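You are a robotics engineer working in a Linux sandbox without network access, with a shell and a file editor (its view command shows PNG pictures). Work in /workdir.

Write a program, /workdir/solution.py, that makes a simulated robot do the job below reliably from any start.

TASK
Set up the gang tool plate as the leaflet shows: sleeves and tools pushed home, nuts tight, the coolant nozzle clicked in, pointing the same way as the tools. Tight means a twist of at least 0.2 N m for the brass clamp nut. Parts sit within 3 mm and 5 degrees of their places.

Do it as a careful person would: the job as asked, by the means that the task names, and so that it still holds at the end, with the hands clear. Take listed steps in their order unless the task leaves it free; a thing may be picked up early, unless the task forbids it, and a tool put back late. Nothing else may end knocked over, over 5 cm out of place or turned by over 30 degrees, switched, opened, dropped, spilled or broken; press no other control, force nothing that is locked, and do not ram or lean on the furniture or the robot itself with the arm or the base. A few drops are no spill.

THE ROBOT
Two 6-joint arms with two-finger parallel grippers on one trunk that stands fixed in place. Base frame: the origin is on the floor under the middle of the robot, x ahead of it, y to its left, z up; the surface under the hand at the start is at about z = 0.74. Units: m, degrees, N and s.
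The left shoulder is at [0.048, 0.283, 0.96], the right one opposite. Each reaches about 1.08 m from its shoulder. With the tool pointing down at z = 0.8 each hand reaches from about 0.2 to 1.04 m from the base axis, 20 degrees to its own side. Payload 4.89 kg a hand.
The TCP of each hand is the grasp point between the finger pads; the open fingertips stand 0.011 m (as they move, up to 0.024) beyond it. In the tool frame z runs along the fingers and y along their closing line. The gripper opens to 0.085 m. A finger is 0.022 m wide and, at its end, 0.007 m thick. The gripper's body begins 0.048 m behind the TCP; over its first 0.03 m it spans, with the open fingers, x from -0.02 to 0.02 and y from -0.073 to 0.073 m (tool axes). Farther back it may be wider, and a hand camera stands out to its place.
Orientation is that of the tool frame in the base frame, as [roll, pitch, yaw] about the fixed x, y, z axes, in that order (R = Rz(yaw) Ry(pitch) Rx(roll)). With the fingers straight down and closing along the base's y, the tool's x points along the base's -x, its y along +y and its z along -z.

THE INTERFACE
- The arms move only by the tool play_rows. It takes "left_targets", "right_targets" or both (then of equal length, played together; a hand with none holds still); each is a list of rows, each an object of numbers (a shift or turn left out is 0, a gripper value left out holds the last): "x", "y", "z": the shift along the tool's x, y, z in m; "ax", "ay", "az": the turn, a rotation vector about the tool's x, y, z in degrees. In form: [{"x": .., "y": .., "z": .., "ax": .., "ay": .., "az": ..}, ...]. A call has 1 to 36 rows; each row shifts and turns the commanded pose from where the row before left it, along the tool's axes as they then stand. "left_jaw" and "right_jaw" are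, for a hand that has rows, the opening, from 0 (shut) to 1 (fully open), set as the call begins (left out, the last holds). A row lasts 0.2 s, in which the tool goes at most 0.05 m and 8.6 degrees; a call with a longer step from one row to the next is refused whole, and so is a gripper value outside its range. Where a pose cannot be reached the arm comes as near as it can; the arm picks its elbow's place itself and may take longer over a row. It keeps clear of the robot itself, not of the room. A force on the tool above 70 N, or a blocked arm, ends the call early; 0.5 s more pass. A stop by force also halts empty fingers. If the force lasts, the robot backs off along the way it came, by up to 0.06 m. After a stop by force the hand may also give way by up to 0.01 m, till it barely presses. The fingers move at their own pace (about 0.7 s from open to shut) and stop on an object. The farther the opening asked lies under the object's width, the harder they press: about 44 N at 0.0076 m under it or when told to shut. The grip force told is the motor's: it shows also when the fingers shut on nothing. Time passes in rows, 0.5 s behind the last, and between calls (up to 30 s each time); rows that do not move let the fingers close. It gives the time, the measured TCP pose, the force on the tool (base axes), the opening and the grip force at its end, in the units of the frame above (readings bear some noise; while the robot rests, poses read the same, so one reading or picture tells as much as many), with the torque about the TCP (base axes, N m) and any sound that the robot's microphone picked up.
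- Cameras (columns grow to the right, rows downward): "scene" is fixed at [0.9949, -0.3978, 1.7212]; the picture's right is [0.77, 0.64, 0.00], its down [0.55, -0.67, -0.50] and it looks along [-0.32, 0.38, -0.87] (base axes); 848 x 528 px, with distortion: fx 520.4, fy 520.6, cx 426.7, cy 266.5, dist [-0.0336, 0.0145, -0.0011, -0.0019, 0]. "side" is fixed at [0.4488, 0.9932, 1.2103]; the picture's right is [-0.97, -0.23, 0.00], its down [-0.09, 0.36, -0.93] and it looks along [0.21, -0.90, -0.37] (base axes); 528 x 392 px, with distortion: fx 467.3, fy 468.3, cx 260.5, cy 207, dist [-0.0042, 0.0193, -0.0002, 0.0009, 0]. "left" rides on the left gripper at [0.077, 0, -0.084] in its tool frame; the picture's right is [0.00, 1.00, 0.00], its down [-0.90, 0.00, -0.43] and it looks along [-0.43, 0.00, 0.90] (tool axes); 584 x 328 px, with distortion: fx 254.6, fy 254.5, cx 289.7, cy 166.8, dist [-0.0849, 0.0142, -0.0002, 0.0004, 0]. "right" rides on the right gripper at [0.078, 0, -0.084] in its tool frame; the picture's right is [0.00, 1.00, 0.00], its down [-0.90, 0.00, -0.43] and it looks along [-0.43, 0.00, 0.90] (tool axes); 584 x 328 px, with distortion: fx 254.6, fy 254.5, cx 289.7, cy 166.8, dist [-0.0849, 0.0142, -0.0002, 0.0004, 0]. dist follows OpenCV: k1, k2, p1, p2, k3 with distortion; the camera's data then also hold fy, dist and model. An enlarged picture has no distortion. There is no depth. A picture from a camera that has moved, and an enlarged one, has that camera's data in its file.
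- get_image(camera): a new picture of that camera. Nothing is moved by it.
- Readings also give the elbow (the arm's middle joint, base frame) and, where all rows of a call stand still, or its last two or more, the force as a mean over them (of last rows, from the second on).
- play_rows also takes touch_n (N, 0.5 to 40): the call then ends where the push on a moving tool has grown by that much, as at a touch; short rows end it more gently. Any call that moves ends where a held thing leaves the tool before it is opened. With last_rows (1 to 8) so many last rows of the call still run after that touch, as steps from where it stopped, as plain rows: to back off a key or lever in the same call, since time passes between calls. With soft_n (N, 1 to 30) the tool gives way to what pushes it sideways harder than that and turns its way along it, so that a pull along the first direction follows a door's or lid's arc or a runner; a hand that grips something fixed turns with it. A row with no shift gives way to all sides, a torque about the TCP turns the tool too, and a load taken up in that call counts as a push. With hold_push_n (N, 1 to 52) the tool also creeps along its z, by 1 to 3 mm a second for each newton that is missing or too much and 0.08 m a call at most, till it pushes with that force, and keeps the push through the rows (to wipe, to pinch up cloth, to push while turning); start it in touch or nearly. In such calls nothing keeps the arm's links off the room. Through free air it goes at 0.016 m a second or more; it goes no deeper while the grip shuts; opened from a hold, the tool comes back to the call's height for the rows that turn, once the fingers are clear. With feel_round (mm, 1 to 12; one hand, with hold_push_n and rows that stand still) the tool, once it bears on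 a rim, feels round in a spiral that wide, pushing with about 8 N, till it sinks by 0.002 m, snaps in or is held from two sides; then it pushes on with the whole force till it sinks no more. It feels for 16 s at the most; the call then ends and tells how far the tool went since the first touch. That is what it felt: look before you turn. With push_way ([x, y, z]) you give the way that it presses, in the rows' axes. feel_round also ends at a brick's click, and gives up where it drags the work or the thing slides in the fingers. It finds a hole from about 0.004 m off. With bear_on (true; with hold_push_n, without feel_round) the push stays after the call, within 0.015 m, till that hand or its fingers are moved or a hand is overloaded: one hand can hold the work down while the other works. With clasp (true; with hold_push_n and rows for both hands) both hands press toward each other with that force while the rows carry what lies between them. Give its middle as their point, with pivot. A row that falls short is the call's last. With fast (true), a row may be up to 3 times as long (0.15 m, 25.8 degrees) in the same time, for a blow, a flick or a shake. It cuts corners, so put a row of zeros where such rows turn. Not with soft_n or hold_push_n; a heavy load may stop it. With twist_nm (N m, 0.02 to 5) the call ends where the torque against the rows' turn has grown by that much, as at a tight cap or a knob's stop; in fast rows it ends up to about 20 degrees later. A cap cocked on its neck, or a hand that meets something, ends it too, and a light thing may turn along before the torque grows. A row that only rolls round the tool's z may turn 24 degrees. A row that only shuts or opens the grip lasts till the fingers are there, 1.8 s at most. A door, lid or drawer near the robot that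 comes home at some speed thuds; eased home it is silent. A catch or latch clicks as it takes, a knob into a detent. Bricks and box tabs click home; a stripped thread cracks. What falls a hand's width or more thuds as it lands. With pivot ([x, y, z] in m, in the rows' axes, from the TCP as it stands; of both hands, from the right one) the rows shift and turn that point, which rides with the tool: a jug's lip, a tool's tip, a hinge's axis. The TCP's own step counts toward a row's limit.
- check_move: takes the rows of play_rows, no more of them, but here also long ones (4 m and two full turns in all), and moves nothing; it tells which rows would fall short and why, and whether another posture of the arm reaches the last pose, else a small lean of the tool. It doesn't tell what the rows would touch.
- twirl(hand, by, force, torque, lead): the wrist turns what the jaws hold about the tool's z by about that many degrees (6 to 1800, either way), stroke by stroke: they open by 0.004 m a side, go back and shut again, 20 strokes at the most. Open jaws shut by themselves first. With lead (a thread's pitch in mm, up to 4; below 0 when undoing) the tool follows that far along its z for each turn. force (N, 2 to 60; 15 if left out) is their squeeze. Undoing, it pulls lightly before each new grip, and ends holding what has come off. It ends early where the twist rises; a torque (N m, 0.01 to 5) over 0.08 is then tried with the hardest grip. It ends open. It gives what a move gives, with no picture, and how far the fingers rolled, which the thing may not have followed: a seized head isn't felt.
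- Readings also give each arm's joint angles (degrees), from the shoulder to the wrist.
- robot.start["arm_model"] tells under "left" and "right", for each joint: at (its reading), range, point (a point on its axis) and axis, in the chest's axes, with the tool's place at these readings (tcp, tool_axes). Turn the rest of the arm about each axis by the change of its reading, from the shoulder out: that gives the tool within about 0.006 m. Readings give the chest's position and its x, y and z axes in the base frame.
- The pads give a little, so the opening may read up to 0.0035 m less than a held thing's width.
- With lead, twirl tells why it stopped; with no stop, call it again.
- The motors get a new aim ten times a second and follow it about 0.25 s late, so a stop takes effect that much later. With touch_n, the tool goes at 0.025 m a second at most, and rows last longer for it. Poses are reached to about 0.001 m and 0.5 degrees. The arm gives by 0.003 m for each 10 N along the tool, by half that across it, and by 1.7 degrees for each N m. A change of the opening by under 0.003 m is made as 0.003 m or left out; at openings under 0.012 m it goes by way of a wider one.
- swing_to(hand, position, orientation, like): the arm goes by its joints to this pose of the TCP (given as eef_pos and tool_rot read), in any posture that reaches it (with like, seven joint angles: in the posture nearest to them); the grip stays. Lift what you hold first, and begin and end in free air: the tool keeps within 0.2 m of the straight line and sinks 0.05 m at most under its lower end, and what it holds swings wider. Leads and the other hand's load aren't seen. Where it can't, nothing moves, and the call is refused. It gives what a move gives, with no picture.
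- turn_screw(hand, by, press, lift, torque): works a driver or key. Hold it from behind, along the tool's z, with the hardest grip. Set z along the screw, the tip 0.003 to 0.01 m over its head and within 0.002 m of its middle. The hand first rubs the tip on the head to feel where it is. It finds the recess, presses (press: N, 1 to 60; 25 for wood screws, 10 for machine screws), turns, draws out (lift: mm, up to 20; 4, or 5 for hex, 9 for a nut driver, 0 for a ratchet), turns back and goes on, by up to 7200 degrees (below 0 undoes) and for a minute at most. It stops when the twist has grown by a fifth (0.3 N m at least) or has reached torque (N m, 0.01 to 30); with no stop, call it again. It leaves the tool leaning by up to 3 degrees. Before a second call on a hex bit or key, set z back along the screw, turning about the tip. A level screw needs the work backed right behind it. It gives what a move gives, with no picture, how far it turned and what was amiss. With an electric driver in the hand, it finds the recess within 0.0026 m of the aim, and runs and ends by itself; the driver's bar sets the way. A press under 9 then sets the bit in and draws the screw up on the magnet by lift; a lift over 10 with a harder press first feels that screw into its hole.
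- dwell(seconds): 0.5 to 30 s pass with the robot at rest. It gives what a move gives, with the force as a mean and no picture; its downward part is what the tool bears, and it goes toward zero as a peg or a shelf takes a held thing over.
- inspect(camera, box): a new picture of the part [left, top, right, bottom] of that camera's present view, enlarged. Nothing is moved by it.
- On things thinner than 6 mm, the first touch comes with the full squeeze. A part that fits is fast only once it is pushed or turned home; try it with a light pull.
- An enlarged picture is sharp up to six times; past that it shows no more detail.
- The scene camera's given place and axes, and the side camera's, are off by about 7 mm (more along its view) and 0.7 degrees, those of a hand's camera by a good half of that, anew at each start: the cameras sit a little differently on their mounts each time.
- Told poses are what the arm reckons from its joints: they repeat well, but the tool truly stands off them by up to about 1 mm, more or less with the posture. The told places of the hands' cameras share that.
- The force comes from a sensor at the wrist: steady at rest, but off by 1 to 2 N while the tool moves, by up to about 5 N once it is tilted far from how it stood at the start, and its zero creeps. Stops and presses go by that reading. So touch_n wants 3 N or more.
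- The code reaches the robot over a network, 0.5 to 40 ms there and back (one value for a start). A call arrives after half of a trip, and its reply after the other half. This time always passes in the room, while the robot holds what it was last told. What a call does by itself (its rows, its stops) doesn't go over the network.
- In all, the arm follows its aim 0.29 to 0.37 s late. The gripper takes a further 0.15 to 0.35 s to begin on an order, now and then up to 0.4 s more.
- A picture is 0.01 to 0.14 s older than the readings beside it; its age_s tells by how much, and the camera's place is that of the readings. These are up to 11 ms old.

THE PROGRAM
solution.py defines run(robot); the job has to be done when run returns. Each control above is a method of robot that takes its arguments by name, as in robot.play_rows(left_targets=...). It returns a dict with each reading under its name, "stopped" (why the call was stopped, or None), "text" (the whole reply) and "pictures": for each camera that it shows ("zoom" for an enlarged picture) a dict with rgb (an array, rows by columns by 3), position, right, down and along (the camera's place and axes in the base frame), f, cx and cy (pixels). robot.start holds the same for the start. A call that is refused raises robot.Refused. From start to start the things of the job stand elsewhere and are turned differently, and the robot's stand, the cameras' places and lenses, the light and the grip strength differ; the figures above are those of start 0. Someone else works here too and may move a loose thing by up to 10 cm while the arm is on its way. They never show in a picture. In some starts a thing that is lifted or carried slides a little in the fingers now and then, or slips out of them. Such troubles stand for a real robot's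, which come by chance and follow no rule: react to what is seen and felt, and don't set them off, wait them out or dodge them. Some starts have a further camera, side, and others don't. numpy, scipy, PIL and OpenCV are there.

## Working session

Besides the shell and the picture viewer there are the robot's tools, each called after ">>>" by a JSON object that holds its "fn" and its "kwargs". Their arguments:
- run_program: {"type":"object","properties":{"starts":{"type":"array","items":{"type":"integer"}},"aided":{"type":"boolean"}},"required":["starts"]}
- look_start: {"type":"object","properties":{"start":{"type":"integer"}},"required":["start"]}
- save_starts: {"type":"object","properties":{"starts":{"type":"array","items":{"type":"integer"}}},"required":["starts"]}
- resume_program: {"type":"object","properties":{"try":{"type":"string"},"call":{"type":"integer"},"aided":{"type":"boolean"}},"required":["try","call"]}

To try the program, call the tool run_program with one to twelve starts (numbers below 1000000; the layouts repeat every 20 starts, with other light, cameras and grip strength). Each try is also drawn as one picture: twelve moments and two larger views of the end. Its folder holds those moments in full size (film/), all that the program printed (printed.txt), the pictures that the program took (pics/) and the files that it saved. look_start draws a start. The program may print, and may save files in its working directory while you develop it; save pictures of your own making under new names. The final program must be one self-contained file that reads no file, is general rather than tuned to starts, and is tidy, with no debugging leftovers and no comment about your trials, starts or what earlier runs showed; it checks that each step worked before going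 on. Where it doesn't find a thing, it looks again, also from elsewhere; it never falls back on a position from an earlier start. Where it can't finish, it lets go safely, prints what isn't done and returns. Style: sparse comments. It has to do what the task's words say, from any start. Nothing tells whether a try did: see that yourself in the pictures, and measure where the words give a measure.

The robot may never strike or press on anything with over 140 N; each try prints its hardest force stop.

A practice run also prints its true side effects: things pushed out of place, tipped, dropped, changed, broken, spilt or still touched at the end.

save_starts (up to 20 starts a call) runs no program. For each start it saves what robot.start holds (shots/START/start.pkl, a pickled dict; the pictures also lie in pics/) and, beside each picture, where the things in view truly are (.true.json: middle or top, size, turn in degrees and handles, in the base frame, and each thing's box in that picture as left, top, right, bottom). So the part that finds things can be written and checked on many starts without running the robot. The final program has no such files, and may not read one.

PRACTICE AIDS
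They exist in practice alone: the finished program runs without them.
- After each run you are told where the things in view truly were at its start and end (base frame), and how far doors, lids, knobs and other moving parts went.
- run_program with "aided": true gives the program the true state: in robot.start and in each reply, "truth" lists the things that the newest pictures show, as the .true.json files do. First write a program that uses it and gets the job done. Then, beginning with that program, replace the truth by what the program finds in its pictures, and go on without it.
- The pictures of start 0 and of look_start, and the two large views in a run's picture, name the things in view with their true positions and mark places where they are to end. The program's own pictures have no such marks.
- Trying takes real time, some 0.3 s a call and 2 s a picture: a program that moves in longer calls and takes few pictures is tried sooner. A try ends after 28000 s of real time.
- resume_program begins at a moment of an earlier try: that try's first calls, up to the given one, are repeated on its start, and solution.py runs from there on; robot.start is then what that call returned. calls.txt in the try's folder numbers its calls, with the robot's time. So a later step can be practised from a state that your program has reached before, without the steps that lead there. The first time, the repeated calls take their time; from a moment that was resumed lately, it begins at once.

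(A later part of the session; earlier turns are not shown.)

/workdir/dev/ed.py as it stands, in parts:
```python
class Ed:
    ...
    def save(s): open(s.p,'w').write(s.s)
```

>>> {"fn": "run_program", "kwargs": {"starts": [120,121,123,126,128,129,130,132,136,137,138,139]}}

```text
start 120: the program ran to its end; ended at 2101 s after 814 calls; force stops 0; side effects: none; picture: runs/031_start120/film.png
truly, at the start (base frame, m): gang tool plate middle [0.76, 0.013, 0.775], turned 70.0 degrees; split tool holder middle [0.776, 0.276, 0.76], turned 31.0 degrees; bronze reducing sleeve middle [0.75, -0.216, 0.77], turned -91.0 degrees; red bar stop middle [0.619, -0.326, 0.77], turned -91.0 degrees; split tool holder middle [0.523, 0.173, 0.76], turned -91.0 degrees; bronze reducing sleeve middle [0.749, -0.272, 0.77], turned -91.0 degrees; yellow center drill middle [0.622, -0.214, 0.77], turned -91.0 degrees; split tool holder middle [0.501, 0.364, 0.76], turned 135.0 degrees; bronze reducing sleeve middle [0.748, -0.328, 0.77], turned -91.0 degrees; blue twist drill middle [0.61, -0.382, 0.77], turned -91.0 degrees; split tool holder middle [0.89, 0.493, 0.76], turned 122.0 degrees; bronze reducing sleeve middle [0.748, -0.384, 0.77], turned -91.0 degrees; green countersink middle [0.62, -0.27, 0.77], turned -91.0 degrees; brass clamp nut middle [0.621, -0.149, 0.748], turned -86.0 degrees; brass clamp nut middle [0.892, 0.427, 0.748], turned 61.0 degrees; brass clamp nut middle [0.683, 0.274, 0.748], turned -33.0 degrees
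truly, at the end (base frame, m): gang tool plate middle [0.76, 0.013, 0.775], turned 70.0 degrees; split tool holder middle [0.719, -0.097, 0.776], turned 69.0 degrees; bronze reducing sleeve middle [0.725, -0.107, 0.778], turned 69.0 degrees; red bar stop middle [0.755, -0.118, 0.777], turned 69.0 degrees; split tool holder middle [0.742, -0.035, 0.776], turned 69.0 degrees; bronze reducing sleeve middle [0.748, -0.045, 0.778], turned 69.0 degrees; yellow center drill middle [0.776, -0.056, 0.777], turned 69.0 degrees; split tool holder middle [0.764, 0.027, 0.776], turned 69.0 degrees; bronze reducing sleeve middle [0.77, 0.017, 0.778], turned 69.0 degrees; blue twist drill middle [0.808, 0.003, 0.777], turned 69.0 degrees; split tool holder middle [0.787, 0.089, 0.776], turned 69.0 degrees; bronze reducing sleeve middle [0.793, 0.079, 0.778], turned 69.0 degrees; green countersink middle [0.822, 0.068, 0.777], turned 69.0 degrees; brass clamp nut middle [0.755, -0.025, 0.804], turned 97.0 degrees; brass clamp nut middle [0.8, 0.099, 0.804], turned 3.0 degrees; brass clamp nut middle [0.778, 0.037, 0.804], turned -74.0 degrees
The gang tool plate is set up.

start 121: the program ran to its end; ended at 2132 s after 894 calls; force stops 0; side effects: none; picture: runs/031_start121/film.png
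truly, at the start (base frame, m): gang tool plate middle [0.788, -0.054, 0.775], turned -167.0 degrees; split tool holder middle [0.83, 0.319, 0.76], turned 155.0 degrees; bronze reducing sleeve middle [0.867, -0.158, 0.77], turned -76.0 degrees; red bar stop middle [0.77, -0.298, 0.77], turned -76.0 degrees; split tool holder middle [0.775, 0.516, 0.76], turned 100.0 degrees; bronze reducing sleeve middle [0.881, -0.213, 0.77], turned -76.0 degrees; yellow center drill middle [0.744, -0.189, 0.77], turned -76.0 degrees; split tool holder middle [0.894, 0.09, 0.76], turned 63.0 degrees; bronze reducing sleeve middle [0.895, -0.267, 0.77], turned -76.0 degrees; blue twist drill middle [0.775, -0.355, 0.77], turned -76.0 degrees; split tool holder middle [0.753, 0.197, 0.76], turned 20.0 degrees; bronze reducing sleeve middle [0.908, -0.321, 0.77], turned -76.0 degrees; green countersink middle [0.756, -0.244, 0.77], turned -76.0 degrees; brass clamp nut middle [0.573, 0.458, 0.748], turned -30.0 degrees; brass clamp nut middle [0.62, 0.255, 0.748], turned -131.0 degrees; brass clamp nut middle [0.566, 0.089, 0.748], turned -94.0 degrees
truly, at the end (base frame, m): gang tool plate middle [0.743, -0.059, 0.775], turned -148.0 degrees; split tool holder middle [0.731, -0.067, 0.776], turned -149.0 degrees; bronze reducing sleeve middle [0.844, 0.014, 0.778], turned -148.0 degrees; red bar stop middle [0.827, 0.041, 0.777], turned -148.0 degrees; split tool holder middle [0.675, -0.102, 0.776], turned -149.0 degrees; bronze reducing sleeve middle [0.676, -0.09, 0.778], turned -156.0 degrees; yellow center drill middle [0.772, 0.005, 0.777], turned -148.0 degrees; split tool holder middle [0.787, -0.032, 0.776], turned -148.0 degrees; bronze reducing sleeve middle [0.732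, -0.055, 0.778], turned -149.0 degrees; blue twist drill middle [0.712, -0.021, 0.777], turned -149.0 degrees; split tool holder middle [0.843, 0.003, 0.776], turned -148.0 degrees; bronze reducing sleeve middle [0.788, -0.02, 0.778], turned -148.0 degrees; green countersink middle [0.661, -0.064, 0.777], turned -150.0 degrees; brass clamp nut middle [0.658, -0.101, 0.804], turned -93.0 degrees; brass clamp nut middle [0.77, -0.032, 0.804], turned -176.0 degrees; brass clamp nut middle [0.826, 0.003, 0.804], turned -127.0 degrees
The gang tool plate is set up.

start 123: the program ran to its end; ended at 2204 s after 949 calls; force stops 0; side effects: none; picture: runs/031_start123/film.png
truly, at the start (base frame, m): gang tool plate middle [0.831, 0.15, 0.775], turned -96.0 degrees; split tool holder middle [0.569, 0.144, 0.76], turned -25.0 degrees; bronze reducing sleeve middle [0.869, -0.26, 0.77], turned -113.0 degrees; red bar stop middle [0.706, -0.313, 0.77], turned -113.0 degrees; split tool holder middle [0.552, 0.237, 0.76], turned -170.0 degrees; bronze reducing sleeve middle [0.847, -0.312, 0.77], turned -113.0 degrees; yellow center drill middle [0.751, -0.21, 0.77], turned -113.0 degrees; split tool holder middle [0.941, 0.253, 0.76], turned 148.0 degrees; bronze reducing sleeve middle [0.825, -0.363, 0.77], turned -113.0 degrees; blue twist drill middle [0.676, -0.361, 0.77], turned -113.0 degrees; split tool holder middle [0.936, 0.182, 0.76], turned 75.0 degrees; bronze reducing sleeve middle [0.803, -0.415, 0.77], turned -113.0 degrees; green countersink middle [0.728, -0.261, 0.77], turned -113.0 degrees; brass clamp nut middle [0.962, 0.369, 0.748], turned 9.0 degrees; brass clamp nut middle [0.771, -0.058, 0.748], turned 101.0 degrees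; brass clamp nut middle [0.691, 0.057, 0.748], turned -109.0 degrees
truly, at the end (base frame, m): gang tool plate middle [0.762, 0.075, 0.775], turned -96.0 degrees; split tool holder middle [0.768, 0.126, 0.776], turned -97.0 degrees; bronze reducing sleeve middle [0.766, 0.2, 0.778], turned -97.0 degrees; red bar stop middle [0.735, 0.204, 0.777], turned -97.0 degrees; split tool holder middle [0.774, 0.191, 0.776], turned -97.0 degrees; bronze reducing sleeve middle [0.759, 0.134, 0.778], turned -97.0 degrees; yellow center drill middle [0.73, 0.137, 0.777], turned -97.0 degrees; split tool holder middle [0.755, -0.006, 0.776], turned -97.0 degrees; bronze reducing sleeve middle [0.753, 0.068, 0.778], turned -96.0 degrees; blue twist drill middle [0.712, 0.073, 0.776], turned -97.0 degrees; split tool holder middle [0.761, 0.06, 0.776], turned -96.0 degrees; bronze reducing sleeve middle [0.746, 0.003, 0.778], turned -97.0 degrees; green countersink middle [0.716, 0.006, 0.777], turned -97.0 degrees; brass clamp nut middle [0.744, -0.019, 0.804], turned -28.0 degrees; brass clamp nut middle [0.757, 0.113, 0.804], turned 93.0 degrees; brass clamp nut middle [0.763, 0.178, 0.804], turned -122.0 degrees
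The gang tool plate is set up.

start 126: the program ran to its end; ended at 2051 s after 795 calls; force stops 0; side effects: none; picture: runs/031_start126/film.png
truly, at the start (base frame, m): gang tool plate middle [0.757, 0.18, 0.775], turned 90.0 degrees; split tool holder middle [0.653, 0.075, 0.76], turned -42.0 degrees; bronze reducing sleeve middle [0.76, -0.118, 0.77], turned -72.0 degrees; red bar stop middle [0.671, -0.264, 0.77], turned -72.0 degrees; split tool holder middle [0.909, 0.49, 0.76], turned 84.0 degrees; bronze reducing sleeve middle [0.777, -0.171, 0.77], turned -72.0 degrees; yellow center drill middle [0.638, -0.156, 0.77], turned -72.0 degrees; split tool holder middle [0.65, 0.358, 0.76], turned -135.0 degrees; bronze reducing sleeve middle [0.794, -0.224, 0.77], turned -72.0 degrees; blue twist drill middle [0.679, -0.32, 0.77], turned -72.0 degrees; split tool holder middle [0.869, 0.118, 0.76], turned 123.0 degrees; bronze reducing sleeve middle [0.811, -0.278, 0.77], turned -72.0 degrees; green countersink middle [0.654, -0.21, 0.77], turned -72.0 degrees; brass clamp nut middle [0.766, -0.019, 0.748], turned 36.0 degrees; brass clamp nut middle [0.465, 0.334, 0.748], turned -127.0 degrees; brass clamp nut middle [0.511, 0.12, 0.748], turned 104.0 degrees
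truly, at the end (base frame, m): gang tool plate middle [0.711, 0.127, 0.775], turned 46.0 degrees; split tool holder middle [0.629, 0.043, 0.776], turned 45.0 degrees; bronze reducing sleeve middle [0.631, 0.031, 0.778], turned 45.0 degrees; red bar stop middle [0.653, 0.009, 0.777], turned 45.0 degrees; split tool holder middle [0.767, 0.185, 0.776], turned 46.0 degrees; bronze reducing sleeve middle [0.677, 0.079, 0.778], turned 45.0 degrees; yellow center drill middle [0.698, 0.058, 0.777], turned 45.0 degrees; split tool holder middle [0.721, 0.138, 0.776], turned 45.0 degrees; bronze reducing sleeve middle [0.723, 0.126, 0.778], turned 45.0 degrees; blue twist drill middle [0.751, 0.097, 0.777], turned 44.0 degrees; split tool holder middle [0.675, 0.09, 0.776], turned 45.0 degrees; bronze reducing sleeve middle [0.769, 0.173, 0.778], turned 46.0 degrees; green countersink middle [0.791, 0.152, 0.777], turned 45.0 degrees; brass clamp nut middle [0.646, 0.047, 0.804], turned 31.0 degrees; brass clamp nut middle [0.784, 0.189, 0.804], turned -162.0 degrees; brass clamp nut middle [0.738, 0.141, 0.804], turned 84.0 degrees
The gang tool plate is set up.

start 128: the program ran to its end; ended at 1952 s after 815 calls; force stops 0; side effects: none; picture: runs/031_start128/film.png
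truly, at the start (base frame, m): gang tool plate middle [0.762, 0.134, 0.775], turned -87.0 degrees; split tool holder middle [0.804, 0.394, 0.76], turned -26.0 degrees; bronze reducing sleeve middle [0.736, -0.122, 0.77], turned -100.0 degrees; red bar stop middle [0.589, -0.21, 0.77], turned -100.0 degrees; split tool holder middle [0.601, 0.044, 0.76], turned 138.0 degrees; bronze reducing sleeve middle [0.726, -0.178, 0.77], turned -100.0 degrees; yellow center drill middle [0.61, -0.1, 0.77], turned -100.0 degrees; split tool holder middle [0.632, 0.139, 0.76], turned -60.0 degrees; bronze reducing sleeve middle [0.716, -0.233, 0.77], turned -100.0 degrees; blue twist drill middle [0.571, -0.264, 0.77], turned -100.0 degrees; split tool holder middle [0.904, 0.434, 0.76], turned -30.0 degrees; bronze reducing sleeve middle [0.707, -0.288, 0.77], turned -100.0 degrees; green countersink middle [0.6, -0.155, 0.77], turned -100.0 degrees; brass clamp nut middle [0.662, 0.32, 0.748], turned 155.0 degrees; brass clamp nut middle [0.508, 0.243, 0.748], turned 159.0 degrees; brass clamp nut middle [0.735, 0.641, 0.748], turned 91.0 degrees
truly, at the end (base frame, m): gang tool plate middle [0.762, 0.134, 0.775], turned -87.0 degrees; split tool holder middle [0.763, 0.119, 0.776], turned -88.0 degrees; bronze reducing sleeve middle [0.747, 0.257, 0.778], turned -87.0 degrees; red bar stop middle [0.716, 0.256, 0.777], turned -88.0 degrees; split tool holder middle [0.76, 0.185, 0.776], turned -88.0 degrees; bronze reducing sleeve middle [0.75, 0.191, 0.778], turned -87.0 degrees; yellow center drill middle [0.72, 0.19, 0.777], turned -88.0 degrees; split tool holder middle [0.756, 0.251, 0.776], turned -87.0 degrees; bronze reducing sleeve middle [0.757, 0.059,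 0.778], turned 92.0 degrees; blue twist drill middle [0.714, 0.125, 0.777], turned -89.0 degrees; split tool holder middle [0.767, 0.053, 0.776], turned -88.0 degrees; bronze reducing sleeve middle [0.754, 0.126, 0.778], turned -88.0 degrees; green countersink middle [0.726, 0.058, 0.777], turned -87.0 degrees; brass clamp nut middle [0.751, 0.17, 0.804], turned 127.0 degrees; brass clamp nut middle [0.755, 0.104, 0.804], turned 126.0 degrees; brass clamp nut middle [0.758, 0.038, 0.804], turned 20.0 degrees
The gang tool plate is set up.

start 129: the program ran to its end; ended at 1956 s after 776 calls; force stops 0; side effects: none; picture: runs/031_start129/film.png
truly, at the start (base frame, m): gang tool plate middle [0.774, -0.063, 0.775], turned -100.0 degrees; split tool holder middle [0.67, -0.059, 0.76], turned 52.0 degrees; bronze reducing sleeve middle [0.661, -0.272, 0.77], turned -79.0 degrees; red bar stop middle [0.556, -0.407, 0.77], turned -79.0 degrees; split tool holder middle [0.591, 0.086, 0.76], turned -154.0 degrees; bronze reducing sleeve middle [0.672, -0.327, 0.77], turned -79.0 degrees; yellow center drill middle [0.536, -0.297, 0.77], turned -79.0 degrees; split tool holder middle [0.566, 0.209, 0.76], turned 88.0 degrees; bronze reducing sleeve middle [0.683, -0.382, 0.77], turned -79.0 degrees; blue twist drill middle [0.558, -0.464, 0.77], turned -79.0 degrees; split tool holder middle [0.705, 0.19, 0.76], turned 123.0 degrees; bronze reducing sleeve middle [0.693, -0.437, 0.77], turned -79.0 degrees; green countersink middle [0.546, -0.352, 0.77], turned -79.0 degrees; brass clamp nut middle [0.507, 0.033, 0.748], turned 107.0 degrees; brass clamp nut middle [0.505, -0.07, 0.748], turned 99.0 degrees; brass clamp nut middle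 [0.517, 0.085, 0.748], turned -52.0 degrees
truly, at the end (base frame, m): gang tool plate middle [0.774, -0.063, 0.775], turned -100.0 degrees; split tool holder middle [0.784, -0.013, 0.776], turned -101.0 degrees; bronze reducing sleeve middle [0.788, 0.061, 0.778], turned -102.0 degrees; red bar stop middle [0.757, 0.067, 0.777], turned -101.0 degrees; split tool holder middle [0.796, 0.052, 0.776], turned -101.0 degrees; bronze reducing sleeve middle [0.753, -0.134, 0.778], turned -101.0 degrees; yellow center drill middle [0.747, 0.002, 0.777], turned -101.0 degrees; split tool holder middle [0.761, -0.143, 0.776], turned -102.0 degrees; bronze reducing sleeve middle [0.776, -0.004, 0.778], turned -101.0 degrees; blue twist drill middle [0.725, -0.062, 0.777], turned -101.0 degrees; split tool holder middle [0.772, -0.078, 0.776], turned -101.0 degrees; bronze reducing sleeve middle [0.764, -0.069, 0.778], turned -101.0 degrees; green countersink middle [0.723, -0.128, 0.777], turned -102.0 degrees; brass clamp nut middle [0.772, -0.025, 0.804], turned 74.0 degrees; brass clamp nut middle [0.784, 0.04, 0.804], turned 68.0 degrees; brass clamp nut middle [0.76, -0.09, 0.804], turned -67.0 degrees
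The gang tool plate is set up.

start 130: the program ran to its end; ended at 2139 s after 871 calls; force stops 0; side effects: none; picture: runs/031_start130/film.png
truly, at the start (base frame, m): gang tool plate middle [0.792, 0.157, 0.775], turned 97.0 degrees; split tool holder middle [0.662, 0.015, 0.76], turned -98.0 degrees; bronze reducing sleeve middle [0.871, -0.138, 0.77], turned -107.0 degrees; red bar stop middle [0.715, -0.206, 0.77], turned -107.0 degrees; split tool holder middle [0.91, 0.204, 0.76], turned 170.0 degrees; bronze reducing sleeve middle [0.854, -0.192, 0.77], turned -107.0 degrees; yellow center drill middle [0.749, -0.1, 0.77], turned -107.0 degrees; split tool holder middle [0.572, 0.138, 0.76], turned 110.0 degrees; bronze reducing sleeve middle [0.838, -0.245, 0.77], turned -107.0 degrees; blue twist drill middle [0.689, -0.257, 0.77], turned -107.0 degrees; split tool holder middle [0.724, 0.43, 0.76], turned -1.0 degrees; bronze reducing sleeve middle [0.821, -0.298, 0.77], turned -107.0 degrees; green countersink middle [0.732, -0.153, 0.77], turned -107.0 degrees; brass clamp nut middle [0.655, 0.089, 0.748], turned 81.0 degrees; brass clamp nut middle [0.82, 0.369, 0.748], turned -78.0 degrees; brass clamp nut middle [0.913, 0.269, 0.748], turned 84.0 degrees
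truly, at the end (base frame, m): gang tool plate middle [0.684, 0.15, 0.775], turned 37.0 degrees; split tool holder middle [0.749, 0.198, 0.776], turned 35.0 degrees; bronze reducing sleeve middle [0.59, 0.069, 0.778], turned 35.0 degrees; red bar stop middle [0.608, 0.043, 0.777], turned 36.0 degrees; split tool holder middle [0.696, 0.159, 0.776], turned 35.0 degrees; bronze reducing sleeve middle [0.643, 0.108, 0.778], turned 35.0 degrees; yellow center drill middle [0.66, 0.084, 0.777], turned 36.0 degrees; split tool holder middle [0.59, 0.08, 0.776], turned 36.0 degrees; bronze reducing sleeve middle [0.695, 0.147, 0.778], turned 35.0 degrees; blue twist drill middle [0.719, 0.114, 0.777], turned 35.0 degrees; split tool holder middle [0.643, 0.12, 0.776], turned 36.0 degrees; bronze reducing sleeve middle [0.749, 0.187, 0.778], turned 35.0 degrees; green countersink middle [0.766, 0.162, 0.777], turned 35.0 degrees; brass clamp nut middle [0.766, 0.199, 0.804], turned 80.0 degrees; brass clamp nut middle [0.713, 0.16, 0.804], turned -105.0 degrees; brass clamp nut middle [0.66, 0.121, 0.804], turned 53.0 degrees
The gang tool plate is set up.

start 132: the program ran to its end; ended at 2273 s after 923 calls; force stops 0; side effects: none; picture: runs/031_start132/film.png
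truly, at the start (base frame, m): gang tool plate middle [0.74, 0.021, 0.775], turned 19.0 degrees; split tool holder middle [0.697, 0.262, 0.76], turned 155.0 degrees; bronze reducing sleeve middle [0.866, -0.131, 0.77], turned -87.0 degrees; red bar stop middle [0.743, -0.25, 0.77], turned -87.0 degrees; split tool holder middle [0.805, 0.237, 0.76], turned -164.0 degrees; bronze reducing sleeve middle [0.869, -0.187, 0.77], turned -87.0 degrees; yellow center drill middle [0.738, -0.138, 0.77], turned -87.0 degrees; split tool holder middle [0.544, 0.335, 0.76], turned 111.0 degrees; bronze reducing sleeve middle [0.872, -0.243, 0.77], turned -87.0 degrees; blue twist drill middle [0.737, -0.306, 0.77], turned -87.0 degrees; split tool holder middle [0.786, 0.369, 0.76], turned -66.0 degrees; bronze reducing sleeve middle [0.875, -0.299, 0.77], turned -87.0 degrees; green countersink middle [0.74, -0.194, 0.77], turned -87.0 degrees; brass clamp nut middle [0.779, 0.133, 0.748], turned 102.0 degrees; brass clamp nut middle [0.581, 0.428, 0.748], turned -176.0 degrees; brass clamp nut middle [0.998, 0.365, 0.748], turned 32.0 degrees
truly, at the end (base frame, m): gang tool plate middle [0.635, 0.001, 0.775], turned 34.0 degrees; split tool holder middle [0.593, -0.027, 0.776], turned 33.0 degrees; bronze reducing sleeve middle [0.537, -0.076, 0.778], turned 32.0 degrees; red bar stop middle [0.553, -0.102, 0.777], turned 33.0 degrees; split tool holder middle [0.647, 0.009, 0.776], turned 32.0 degrees; bronze reducing sleeve middle [0.592, -0.039, 0.778], turned 33.0 degrees; yellow center drill middle [0.608, -0.064, 0.777], turned -151.0 degrees; split tool holder middle [0.538, -0.064, 0.776], turned 32.0 degrees; bronze reducing sleeve middle [0.646, -0.002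, 0.778], turned 33.0 degrees; blue twist drill middle [0.668, -0.037, 0.777], turned 32.0 degrees; split tool holder middle [0.702, 0.046, 0.776], turned 32.0 degrees; bronze reducing sleeve middle [0.701, 0.034, 0.778], turned 33.0 degrees; green countersink middle [0.718, 0.008, 0.777], turned 32.0 degrees; brass clamp nut middle [0.555, -0.064, 0.804], turned 70.0 degrees; brass clamp nut middle [0.664, 0.009, 0.804], turned 122.0 degrees; brass clamp nut middle [0.719, 0.046, 0.804], turned -53.0 degrees
The gang tool plate is set up.

start 136: the program ran to its end; ended at 1837 s after 744 calls; force stops 0; side effects: none; picture: runs/031_start136/film.png
truly, at the start (base frame, m): gang tool plate middle [0.524, 0.165, 0.775], turned -18.0 degrees; split tool holder middle [0.746, 0.076, 0.76], turned 28.0 degrees; bronze reducing sleeve middle [0.684, -0.091, 0.77], turned -107.0 degrees; red bar stop middle [0.528, -0.159, 0.77], turned -107.0 degrees; split tool holder middle [0.572, 0.337, 0.76], turned -130.0 degrees; bronze reducing sleeve middle [0.668, -0.144, 0.77], turned -107.0 degrees; yellow center drill middle [0.562, -0.053, 0.77], turned -107.0 degrees; split tool holder middle [0.43, 0.333, 0.76], turned 140.0 degrees; bronze reducing sleeve middle [0.651, -0.198, 0.77], turned -107.0 degrees; blue twist drill middle [0.503, -0.21, 0.77], turned -107.0 degrees; split tool holder middle [0.816, 0.446, 0.76], turned -119.0 degrees; bronze reducing sleeve middle [0.635, -0.251, 0.77], turned -107.0 degrees; green countersink middle [0.545, -0.106, 0.77], turned -107.0 degrees; brass clamp nut middle [0.79, 0.344, 0.748], turned -58.0 degrees; brass clamp nut middle [0.539, 0.409, 0.748], turned -123.0 degrees; brass clamp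 nut middle [0.578, 0.466, 0.748], turned 19.0 degrees
truly, at the end (base frame, m): gang tool plate middle [0.561, 0.175, 0.775], turned -48.0 degrees; split tool holder middle [0.527, 0.213, 0.776], turned -48.0 degrees; bronze reducing sleeve middle [0.472, 0.261, 0.778], turned -49.0 degrees; red bar stop middle [0.448, 0.241, 0.777], turned -49.0 degrees; split tool holder middle [0.571, 0.164, 0.776], turned -49.0 degrees; bronze reducing sleeve middle [0.515, 0.212, 0.778], turned -48.0 degrees; yellow center drill middle [0.493, 0.192, 0.777], turned -49.0 degrees; split tool holder middle [0.483, 0.262, 0.776], turned -49.0 degrees; bronze reducing sleeve middle [0.559, 0.163, 0.778], turned -49.0 degrees; blue twist drill middle [0.529, 0.137, 0.777], turned -50.0 degrees; split tool holder middle [0.615, 0.115, 0.776], turned -49.0 degrees; bronze reducing sleeve middle [0.603, 0.114, 0.778], turned -48.0 degrees; green countersink middle [0.58, 0.093, 0.777], turned -49.0 degrees; brass clamp nut middle [0.574, 0.147, 0.804], turned -95.0 degrees; brass clamp nut middle [0.485, 0.246, 0.804], turned -158.0 degrees; brass clamp nut middle [0.618, 0.098, 0.804], turned -35.0 degrees
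The gang tool plate is set up.

start 137: the program ran to its end; ended at 1903 s after 764 calls; force stops 0; side effects: none; picture: runs/031_start137/film.png
truly, at the start (base frame, m): gang tool plate middle [0.713, -0.036, 0.775], turned -91.0 degrees; split tool holder middle [0.511, 0.062, 0.76], turned 65.0 degrees; bronze reducing sleeve middle [0.768, -0.26, 0.77], turned -90.0 degrees; red bar stop middle [0.639, -0.371, 0.77], turned -90.0 degrees; split tool holder middle [0.431, 0.208, 0.76], turned -27.0 degrees; bronze reducing sleeve middle [0.768, -0.316, 0.77], turned -90.0 degrees; yellow center drill middle [0.641, -0.259, 0.77], turned -90.0 degrees; split tool holder middle [0.643, 0.259, 0.76], turned 122.0 degrees; bronze reducing sleeve middle [0.768, -0.372, 0.77], turned -90.0 degrees; blue twist drill middle [0.629, -0.427, 0.77], turned -90.0 degrees; split tool holder middle [0.507, 0.192, 0.76], turned -158.0 degrees; bronze reducing sleeve middle [0.767, -0.428, 0.77], turned -90.0 degrees; green countersink middle [0.639, -0.315, 0.77], turned -90.0 degrees; brass clamp nut middle [0.62, -0.075, 0.748], turned -126.0 degrees; brass clamp nut middle [0.512, -0.167, 0.748], turned -75.0 degrees; brass clamp nut middle [0.666, 0.192, 0.748], turned 3.0 degrees
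truly, at the end (base frame, m): gang tool plate middle [0.713, -0.037, 0.775], turned -91.0 degrees; split tool holder middle [0.714, 0.015, 0.776], turned -93.0 degrees; bronze reducing sleeve middle [0.707, 0.088, 0.778], turned -93.0 degrees; red bar stop middle [0.676, 0.09, 0.777], turned -93.0 degrees; split tool holder middle [0.713, -0.051, 0.776], turned -93.0 degrees; bronze reducing sleeve middle [0.705, 0.022, 0.778], turned -93.0 degrees; yellow center drill middle [0.675, 0.024, 0.777], turned -93.0 degrees; split tool holder middle [0.711, -0.117, 0.776], turned -92.0 degrees; bronze reducing sleeve middle [0.704, -0.044, 0.778], turned -92.0 degrees; blue twist drill middle [0.664, -0.042, 0.777], turned -92.0 degrees; split tool holder middle [0.716, 0.081, 0.776], turned -93.0 degrees; bronze reducing sleeve middle [0.702, -0.11, 0.778], turned -92.0 degrees; green countersink middle [0.671, -0.109, 0.777], turned -92.0 degrees; brass clamp nut middle [0.704, 0.001, 0.804], turned -106.0 degrees; brass clamp nut middle [0.703, -0.065, 0.804], turned -94.0 degrees; brass clamp nut middle [0.702, -0.131, 0.804], turned -33.0 degrees
The gang tool plate is set up.

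start 138: the program ran to its end; ended at 2191 s after 956 calls; force stops 0; side effects: none; picture: runs/031_start138/film.png
truly, at the start (base frame, m): gang tool plate middle [0.77, 0.072, 0.775], turned -88.0 degrees; split tool holder middle [0.552, 0.187, 0.76], turned 61.0 degrees; bronze reducing sleeve middle [0.741, -0.164, 0.77], turned -100.0 degrees; red bar stop middle [0.595, -0.253, 0.77], turned -100.0 degrees; split tool holder middle [0.592, 0.329, 0.76], turned 123.0 degrees; bronze reducing sleeve middle [0.731, -0.219, 0.77], turned -100.0 degrees; yellow center drill middle [0.615, -0.143, 0.77], turned -100.0 degrees; split tool holder middle [0.644, 0.181, 0.76], turned -39.0 degrees; bronze reducing sleeve middle [0.722, -0.274, 0.77], turned -100.0 degrees; blue twist drill middle [0.577, -0.307, 0.77], turned -100.0 degrees; split tool holder middle [0.576, 0.486, 0.76], turned -107.0 degrees; bronze reducing sleeve middle [0.713, -0.33, 0.77], turned -100.0 degrees; green countersink middle [0.605, -0.198, 0.77], turned -100.0 degrees; brass clamp nut middle [0.71, 0.375, 0.748], turned -95.0 degrees; brass clamp nut middle [0.519, 0.407, 0.748], turned -137.0 degrees; brass clamp nut middle [0.798, 0.314, 0.748], turned 73.0 degrees
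truly, at the end (base frame, m): gang tool plate middle [0.77, 0.073, 0.775], turned -88.0 degrees; split tool holder middle [0.769, 0.124, 0.776], turned -89.0 degrees; bronze reducing sleeve middle [0.758, 0.197, 0.778], turned -89.0 degrees; red bar stop middle [0.726, 0.196, 0.777], turned -93.0 degrees; split tool holder middle [0.771, 0.058, 0.776], turned -89.0 degrees; bronze reducing sleeve middle [0.76, 0.131, 0.778], turned -89.0 degrees; yellow center drill middle [0.73, 0.13, 0.777], turned -89.0 degrees; split tool holder middle [0.767, 0.19, 0.776], turned -89.0 degrees; bronze reducing sleeve middle [0.762, 0.065, 0.778], turned -90.0 degrees; blue twist drill middle [0.721, 0.065, 0.777], turned -89.0 degrees; split tool holder middle [0.774, -0.008, 0.776], turned -90.0 degrees; bronze reducing sleeve middle [0.764, -0.001, 0.778], turned -89.0 degrees; green countersink middle [0.733, -0.001, 0.777], turned -89.0 degrees; brass clamp nut middle [0.76, 0.109, 0.804], turned -141.0 degrees; brass clamp nut middle [0.765, -0.023, 0.804], turned 155.0 degrees; brass clamp nut middle [0.758, 0.175, 0.804], turned 42.0 degrees
The gang tool plate is set up.

start 139: the program ran to its end; ended at 1950 s after 770 calls; force stops 0; side effects: none; picture: runs/031_start139/film.png
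truly, at the start (base frame, m): gang tool plate middle [0.811, -0.064, 0.775], turned -93.0 degrees; split tool holder middle [0.627, -0.076, 0.76], turned 11.0 degrees; bronze reducing sleeve middle [0.774, -0.287, 0.77], turned -66.0 degrees; red bar stop middle [0.703, -0.442, 0.77], turned -66.0 degrees; split tool holder middle [0.861, 0.18, 0.76], turned 155.0 degrees; bronze reducing sleeve middle [0.797, -0.338, 0.77], turned -66.0 degrees; yellow center drill middle [0.658, -0.34, 0.77], turned -66.0 degrees; split tool holder middle [0.995, 0.219, 0.76], turned 25.0 degrees; bronze reducing sleeve middle [0.82, -0.389, 0.77], turned -66.0 degrees; blue twist drill middle [0.718, -0.497, 0.77], turned -66.0 degrees; split tool holder middle [0.51, 0.214, 0.76], turned -169.0 degrees; bronze reducing sleeve middle [0.843, -0.44, 0.77], turned -66.0 degrees; green countersink middle [0.68, -0.391, 0.77], turned -66.0 degrees; brass clamp nut middle [0.733, -0.127, 0.748], turned 50.0 degrees; brass clamp nut middle [0.722, -0.02, 0.748], turned 129.0 degrees; brass clamp nut middle [0.775, 0.231, 0.748], turned 174.0 degrees
truly, at the end (base frame, m): gang tool plate middle [0.811, -0.064, 0.775], turned -93.0 degrees; split tool holder middle [0.818, 0.053, 0.776], turned -94.0 degrees; bronze reducing sleeve middle [0.809, 0.061, 0.778], turned -94.0 degrees; red bar stop middle [0.778, 0.063, 0.777], turned -94.0 degrees; split tool holder middle [0.814, -0.013, 0.776], turned -94.0 degrees; bronze reducing sleeve middle [0.805, -0.005, 0.778], turned -94.0 degrees; yellow center drill middle [0.776, -0.003, 0.777], turned -95.0 degrees; split tool holder middle [0.807, -0.144, 0.776], turned -95.0 degrees; bronze reducing sleeve middle [0.802, -0.071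, 0.778], turned -94.0 degrees; blue twist drill middle [0.762, -0.068, 0.777], turned -95.0 degrees; split tool holder middle [0.811, -0.079, 0.776], turned -95.0 degrees; bronze reducing sleeve middle [0.798, -0.137, 0.778], turned -94.0 degrees; green countersink middle [0.768, -0.134, 0.777], turned -95.0 degrees; brass clamp nut middle [0.808, 0.04, 0.804], turned 40.0 degrees; brass clamp nut middle [0.804, -0.026, 0.804], turned 103.0 degrees; brass clamp nut middle [0.797, -0.158, 0.804], turned 121.0 degrees
The gang tool plate is set up.
```

```bash
cd /workdir && cmp solution.py /tmp/final_031.py && ls runs/031_start120 && ls runs/031_start120/film && ls runs/031_start120/pics | tail -12 && tail -15 runs/031_start120/calls.txt && for d in runs/031_start*; do echo $d; cat $d/printed.txt; done
```

```text
calls.txt
film
film.png
pics
printed.txt
solution.py
00_0s.png
01_47s.png
02_104s.png
03_177s.png
04_275s.png
05_430s.png
06_657s.png
07_810s.png
08_1037s.png
09_1281s.png
10_1695s.png
11_2101s.png
869_zoom.json
869_zoom.png
872_zoom.json
872_zoom.png
874_zoom.json
874_zoom.png
876_zoom.json
876_zoom.png
878_zoom.json
878_zoom.png
880_zoom.json
880_zoom.png
800 2061.6 s play_rows
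801 2063.7 s play_rows
802 2063.7 s inspect
803 2072.7 s play_rows
804 2077.6 s play_rows
805 2077.6 s inspect
806 2081.0 s play_rows
807 2081.0 s inspect
808 2084.4 s play_rows
809 2084.4 s inspect
810 2087.8 s play_rows
811 2087.8 s inspect
812 2091.3 s play_rows
813 2091.3 s inspect
814 2101.2 s play_rows
runs/031_start120
The gang tool plate is set up.
runs/031_start121
The gang tool plate is set up.
runs/031_start123
The gang tool plate is set up.
runs/031_start126
The gang tool plate is set up.
runs/031_start128
The gang tool plate is set up.
runs/031_start129
The gang tool plate is set up.
runs/031_start130
The gang tool plate is set up.
runs/031_start132
The gang tool plate is set up.
runs/031_start136
The gang tool plate is set up.
runs/031_start137
The gang tool plate is set up.
runs/031_start138
The gang tool plate is set up.
runs/031_start139
The gang tool plate is set up.
```

View /workdir/runs/031_start121/film.png

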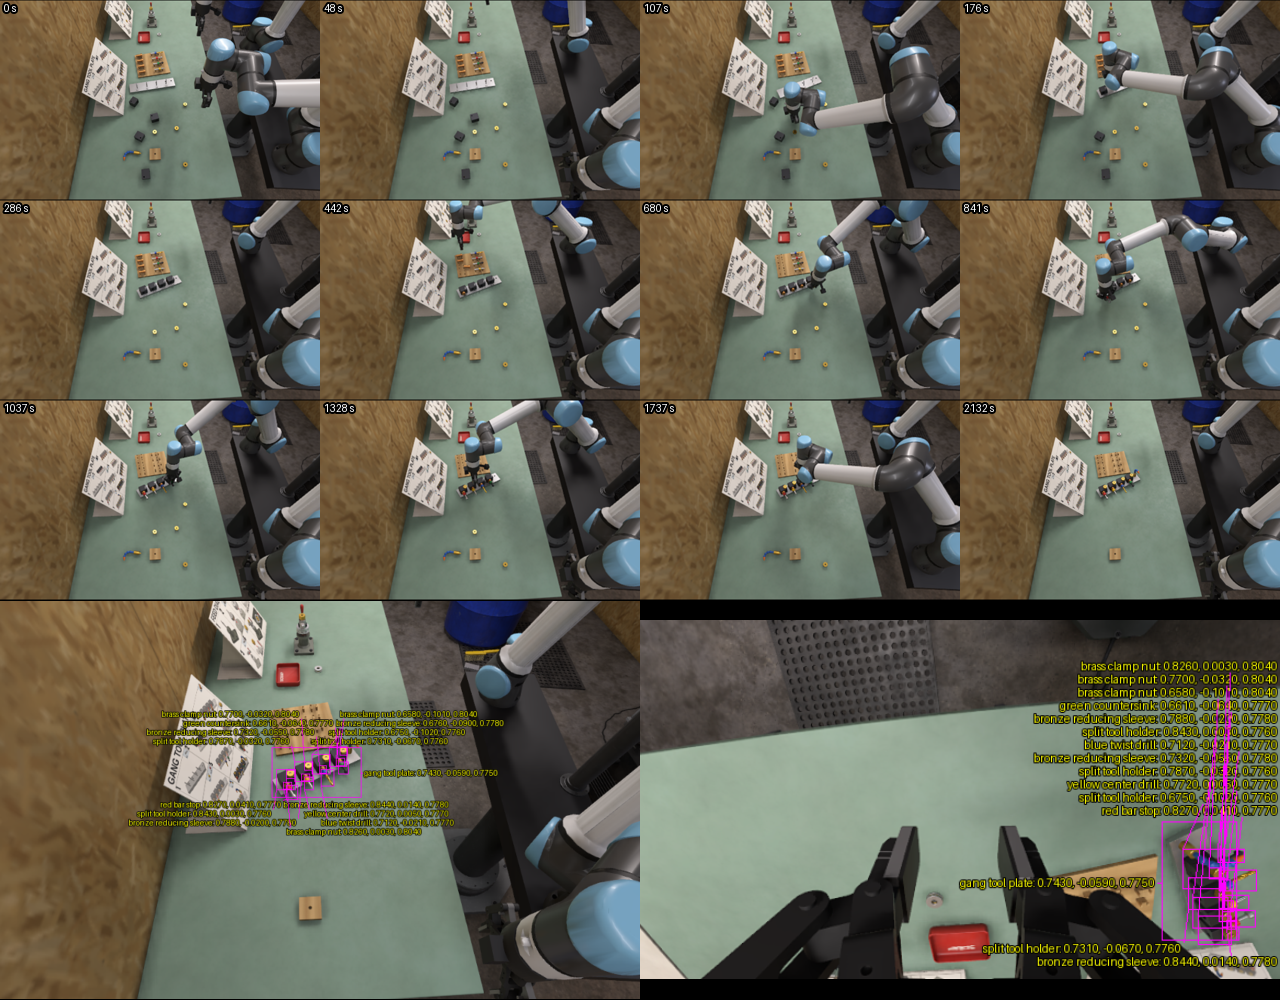

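```bash
cd /workdir && cat > /tmp/t31.py <<'EOF'
import numpy as np
D={
120:((0.76,0.013,70),[(0.719,-0.097),(0.742,-0.035),(0.764,0.027),(0.787,0.089)],[(0.725,-0.107),(0.748,-0.045),(0.77,0.017),(0.793,0.079)],[(0.755,-0.118),(0.776,-0.056),(0.808,0.003),(0.822,0.068)],[(0.755,-0.025),(0.8,0.099),(0.778,0.037)]),
121:((0.743,-0.059,-148),[(0.731,-0.067),(0.675,-0.102),(0.787,-0.032),(0.843,0.003)],[(0.844,0.014),(0.676,-0.09),(0.732,-0.055),(0.788,-0.02)],[(0.827,0.041),(0.772,0.005),(0.712,-0.021),(0.661,-0.064)],[(0.658,-0.101),(0.77,-0.032),(0.826,0.003)]),
123:((0.762,0.075,-96),[(0.768,0.126),(0.774,0.191),(0.755,-0.006),(0.761,0.06)],[(0.766,0.2),(0.759,0.134),(0.753,0.068),(0.746,0.003)],[(0.735,0.204),(0.73,0.137),(0.712,0.073),(0.716,0.006)],[(0.744,-0.019),(0.757,0.113),(0.763,0.178)]),
126:((0.711,0.127,46),[(0.629,0.043),(0.767,0.185),(0.721,0.138),(0.675,0.09)],[(0.631,0.031),(0.677,0.079),(0.723,0.126),(0.769,0.173)],[(0.653,0.009),(0.698,0.058),(0.751,0.097),(0.791,0.152)],[(0.646,0.047),(0.784,0.189),(0.738,0.141)]),
128:((0.762,0.134,-87),[(0.763,0.119),(0.76,0.185),(0.756,0.251),(0.767,0.053)],[(0.747,0.257),(0.75,0.191),(0.757,0.059),(0.754,0.126)],[(0.716,0.256),(0.72,0.19),(0.714,0.125),(0.726,0.058)],[(0.751,0.17),(0.755,0.104),(0.758,0.038)]),
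129:((0.774,-0.063,-100),[(0.784,-0.013),(0.796,0.052),(0.761,-0.143),(0.772,-0.078)],[(0.788,0.061),(0.753,-0.134),(0.776,-0.004),(0.764,-0.069)],[(0.757,0.067),(0.747,0.002),(0.725,-0.062),(0.723,-0.128)],[(0.772,-0.025),(0.784,0.04),(0.76,-0.09)]),
130:((0.684,0.15,37),[(0.749,0.198),(0.696,0.159),(0.59,0.08),(0.643,0.12)],[(0.59,0.069),(0.643,0.108),(0.695,0.147),(0.749,0.187)],[(0.608,0.043),(0.66,0.084),(0.719,0.114),(0.766,0.162)],[(0.766,0.199),(0.713,0.16),(0.66,0.121)]),
132:((0.635,0.001,34),[(0.593,-0.027),(0.647,0.009),(0.538,-0.064),(0.702,0.046)],[(0.537,-0.076),(0.592,-0.039),(0.646,-0.002),(0.701,0.034)],[(0.553,-0.102),(0.608,-0.064),(0.668,-0.037),(0.718,0.008)],[(0.555,-0.064),(0.664,0.009),(0.719,0.046)]),
136:((0.561,0.175,-48),[(0.527,0.213),(0.571,0.164),(0.483,0.262),(0.615,0.115)],[(0.472,0.261),(0.515,0.212),(0.559,0.163),(0.603,0.114)],[(0.448,0.241),(0.493,0.192),(0.529,0.137),(0.58,0.093)],[(0.574,0.147),(0.485,0.246),(0.618,0.098)]),
137:((0.713,-0.037,-91),[(0.714,0.015),(0.713,-0.051),(0.711,-0.117),(0.716,0.081)],[(0.707,0.088),(0.705,0.022),(0.704,-0.044),(0.702,-0.11)],[(0.676,0.09),(0.675,0.024),(0.664,-0.042),(0.671,-0.109)],[(0.704,0.001),(0.703,-0.065),(0.702,-0.131)]),
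138:((0.77,0.073,-88),[(0.769,0.124),(0.771,0.058),(0.767,0.19),(0.774,-0.008)],[(0.758,0.197),(0.76,0.131),(0.762,0.065),(0.764,-0.001)],[(0.726,0.196),(0.73,0.13),(0.721,0.065),(0.733,-0.001)],[(0.76,0.109),(0.765,-0.023),(0.758,0.175)]),
139:((0.811,-0.064,-93),[(0.818,0.053),(0.814,-0.013),(0.807,-0.144),(0.811,-0.079)],[(0.809,0.061),(0.805,-0.005),(0.802,-0.071),(0.798,-0.137)],[(0.778,0.063),(0.776,-0.003),(0.762,-0.068),(0.768,-0.134)],[(0.808,0.04),(0.804,-0.026),(0.797,-0.158)]),
}
for s,(p,h,sl,t,n) in D.items():
    a=np.radians(p[2]);R=np.array([[np.cos(a),np.sin(a)],[-np.sin(a),np.cos(a)]])
    f=lambda L,srt=True:(lambda A:A[np.argsort(A[:,0])] if srt else A)((np.array(L)-p[:2])@R.T*1000)
    g=lambda A:' '.join('%.0f/%.0f'%tuple(x) for x in A)
    print(s,'H',g(f(h)),'| S',g(f(sl)),'| T',g(f(t,False)),'| N',g(f(n)))
EOF
python /tmp/t31.py
python - <<'EOF'
import glob,os
from PIL import Image,ImageDraw
S=[120,121,123,126,128,129,130,132,136,137,138,139]
for s in S:
    f=sorted(glob.glob(f'/workdir/runs/031_start{s}/pics/*.png'),key=lambda p:int(os.path.basename(p).split('_')[0]))
    print(s,len(f),[os.path.basename(x) for x in f[-8:]],Image.open(f[-1]).size)
EOF
```

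```text
120 H -117/1 -51/0 15/1 81/1 | S -125/-8 -59/-9 7/-8 73/-8 | T -125/-40 -59/-39 7/-49 73/-39 | N -37/-8 29/-9 94/-8
121 H -118/0 -52/0 14/0 80/0 | S -124/-8 -59/-9 7/-9 73/-9 | T -124/-40 -59/-39 6/-49 72/-39 | N -103/-9 -37/-9 94/-9
123 H -117/-0 -51/1 15/1 81/2 | S -125/-9 -58/-9 8/-8 73/-8 | T -125/-40 -58/-38 7/-50 73/-39 | N -103/-10 -37/-9 95/-8
126 H -117/1 -52/0 15/0 81/0 | S -125/-9 -58/-9 8/-9 73/-10 | T -125/-40 -59/-39 6/-50 74/-40 | N -103/-9 29/-10 95/-9
128 H -117/0 -51/1 15/0 81/1 | S -124/-9 -58/-9 8/-8 75/-9 | T -124/-40 -58/-39 6/-48 74/-40 | N -37/-9 30/-9 96/-9
129 H -117/2 -51/1 15/1 81/1 | S -125/-8 -58/-8 8/-9 74/-8 | T -125/-39 -59/-38 8/-48 73/-39 | N -103/-8 -37/-9 29/-9
130 H -117/1 -51/1 15/-0 81/-1 | S -124/-8 -58/-9 7/-9 74/-10 | T -125/-40 -59/-38 6/-50 73/-40 | N -37/-9 29/-9 95/-10
132 H -117/0 -50/0 14/-0 81/-0 | S -124/-9 -58/-9 7/-9 73/-10 | T -126/-40 -59/-39 6/-50 73/-41 | N -103/-9 29/-10 95/-10
136 H -117/0 -51/0 15/0 81/-0 | S -123/-9 -58/-9 8/-10 73/-10 | T -125/-40 -58/-39 7/-49 74/-41 | N -104/-9 30/-9 95/-9
137 H -118/1 -52/0 14/0 80/-1 | S -125/-8 -59/-9 7/-9 73/-10 | T -126/-39 -60/-39 6/-49 73/-41 | N -38/-10 28/-10 94/-9
138 H -117/1 -51/1 15/0 81/1 | S -124/-8 -58/-8 8/-8 74/-9 | T -124/-40 -58/-38 6/-49 73/-40 | N -102/-8 -36/-9 96/-8
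139 H -117/1 -51/0 15/1 80/0 | S -125/-9 -59/-9 7/-9 74/-9 | T -125/-40 -59/-38 7/-49 72/-39 | N -104/-8 -38/-9 95/-9
120 175 ['834_zoom.png', '847_zoom.png', '869_zoom.png', '872_zoom.png', '874_zoom.png', '876_zoom.png', '878_zoom.png', '880_zoom.png'] (584, 327)
121 183 ['918_zoom.png', '927_zoom.png', '950_zoom.png', '952_zoom.png', '954_zoom.png', '956_zoom.png', '958_zoom.png', '960_zoom.png'] (584, 327)
123 218 ['980_zoom.png', '982_zoom.png', '1002_zoom.png', '1006_zoom.png', '1008_zoom.png', '1010_zoom.png', '1012_zoom.png', '1014_zoom.png'] (584, 327)
126 173 ['818_zoom.png', '827_zoom.png', '845_zoom.png', '848_zoom.png', '850_zoom.png', '852_zoom.png', '855_zoom.png', '857_zoom.png'] (584, 327)
128 192 ['830_zoom.png', '843_zoom.png', '867_zoom.png', '870_zoom.png', '872_zoom.png', '874_zoom.png', '876_zoom.png', '878_zoom.png'] (584, 327)
129 172 ['803_zoom.png', '816_zoom.png', '830_zoom.png', '832_zoom.png', '834_zoom.png', '836_zoom.png', '838_zoom.png', '840_zoom.png'] (584, 327)
130 183 ['889_zoom.png', '899_zoom.png', '922_zoom.png', '924_zoom.png', '926_zoom.png', '928_zoom.png', '930_zoom.png', '932_zoom.png'] (584, 327)
132 204 ['942_zoom.png', '953_zoom.png', '975_zoom.png', '979_zoom.png', '981_zoom.png', '983_zoom.png', '985_zoom.png', '987_zoom.png'] (584, 327)
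136 167 ['770_zoom.png', '782_zoom.png', '795_zoom.png', '797_zoom.png', '799_zoom.png', '801_zoom.png', '803_zoom.png', '805_zoom.png'] (584, 327)
137 166 ['780_zoom.png', '791_zoom.png', '817_zoom.png', '819_zoom.png', '821_zoom.png', '823_zoom.png', '825_zoom.png', '827_zoom.png'] (584, 327)
138 212 ['986_zoom.png', '998_zoom.png', '1011_zoom.png', '1014_zoom.png', '1016_zoom.png', '1018_zoom.png', '1020_zoom.png', '1022_zoom.png'] (584, 327)
139 176 ['798_zoom.png', '807_zoom.png', '824_zoom.png', '826_zoom.png', '828_zoom.png', '830_zoom.png', '832_zoom.png', '834_zoom.png'] (584, 327)
```

```bash
cd /workdir && python - <<'EOF'
import glob,os
from PIL import Image,ImageDraw
S=[120,121,123,126,128,129,130,132,136,137,138,139]
s=121
f=sorted(glob.glob(f'/workdir/runs/031_start{s}/pics/*.png'),key=lambda p:int(os.path.basename(p).split('_')[0]))[-6:]
W=Image.new('RGB',(584*2,327*3))
for i,x in enumerate(f):
    W.paste(Image.open(x),(584*(i%2),327*(i//2)))
W.save('v/a.png')
EOF
grep -n "def " src/h_job.py | head -120; cat dev/sh.py
```

```text
22:    def __init__(self, guess, chamfer):
27:    def likeliest(self):
31:    def level(self):
34:    def missed(self, at, depth):
44:    def __init__(self, robot):
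50:    def close_on(self, arm, kind, hold, T):
61:    def let_go(self, arm):
66:    def back_off(self, arm):
70:    def reach_in(self, arm, T, start, past=0.0):
83:    def take_hold(self, pick):
115:    def fetch(self, pick):
129:    def set_down(self, laying):
141:    def lay(self, laying):
146:    def deepen(self, arm):
163:    def relocate(self, pick, laying):
168:    def roll_over(self, part):
184:    def put_away(self, arm):
202:    def move_plate(self, trapped=()):
236:    def bring(self, step):
268:    def before_seat(self, arm, step):
274:    def to_go(self, arm, step):
279:    def line_up(self, arm, step):
299:    def enter(self, arm, step):
313:    def poke(self, arm, step, hole):
338:    def push_home(self, arm, step):
354:    def click_in(self, arm):
365:    def bear_down(self, arm, force):
371:    def stir(self, arm, way, force):
378:    def wiggle(self, arm):
385:    def twirl(self, arm, by, force, torque):
392:    def loosen(self, step):
402:    def tighten(self, arm, step):
433:    def regrip(self, step):
461:    def note(self, step, T):
475:    def check(self, arm, steps):
493:    def review(self, steps):
505:    def remaining(self):
508:    def located(self, step):
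511:    def work(self, step):
556:    def recover(self):
573:    def attempt(self, step, action):
594:    def run(self):
615:def run(robot):
exec(open('/workdir/dev/base.py').read())
def lv(run,n): return load_view(glob.glob(f'/workdir/runs/{run}/{n:03d}_*.pkl')[0])
def crop(v,at,r=30,k=5,items=()):
    im=overlay(v,items,k=k); uv=v.project(at)[0]; x,y=int(uv[0]*k),int(uv[1]*k); R=r*k
    im=cv2.copyMakeBorder(im,R,R,R,R,0); return im[max(0,y):max(0,y)+2*R,max(0,x):max(0,x)+2*R]
def tile(ims,cols,name,w=None,labels=None):
    H=max(i.shape[0] for i in ims); W=max(i.shape[1] for i in ims); out=[]
    for j,i in enumerate(ims):
        i=cv2.copyMakeBorder(i,0,H-i.shape[0],0,W-i.shape[1],0).copy()
        if labels: cv2.putText(i,str(labels[j]),(4,16),0,0.55,(0,255,255),2)
        out.append(i)
    while len(out)%cols: out.append(np.zeros_like(out[0]))
    im=np.vstack([np.hstack(out[i:i+cols]) for i in range(0,len(out),cols)])
    if w: im=cv2.resize(im,(w,int(im.shape[0]*w/im.shape[1])),interpolation=cv2.INTER_AREA)
    cv2.imwrite(name,im)
def hsv(v):
    rgb=v.smooth+1; ratio = rgb / rgb[..., 1:2]
    green = (ratio[..., 0] < 0.94) & (ratio[..., 0] > 0.68) & (abs(ratio[..., 2] - 0.9) < 0.1) & (rgb[..., 1] > 70)
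    table = np.median(rgb[green], axis=0) if green.mean() > 0.03 else np.array([108.0, 128.0, 114.0])
    return cv2.cvtColor((rgb * (np.array([0.84, 1.0, 0.89]) / table)).astype(np.float32),cv2.COLOR_RGB2HSV)
```

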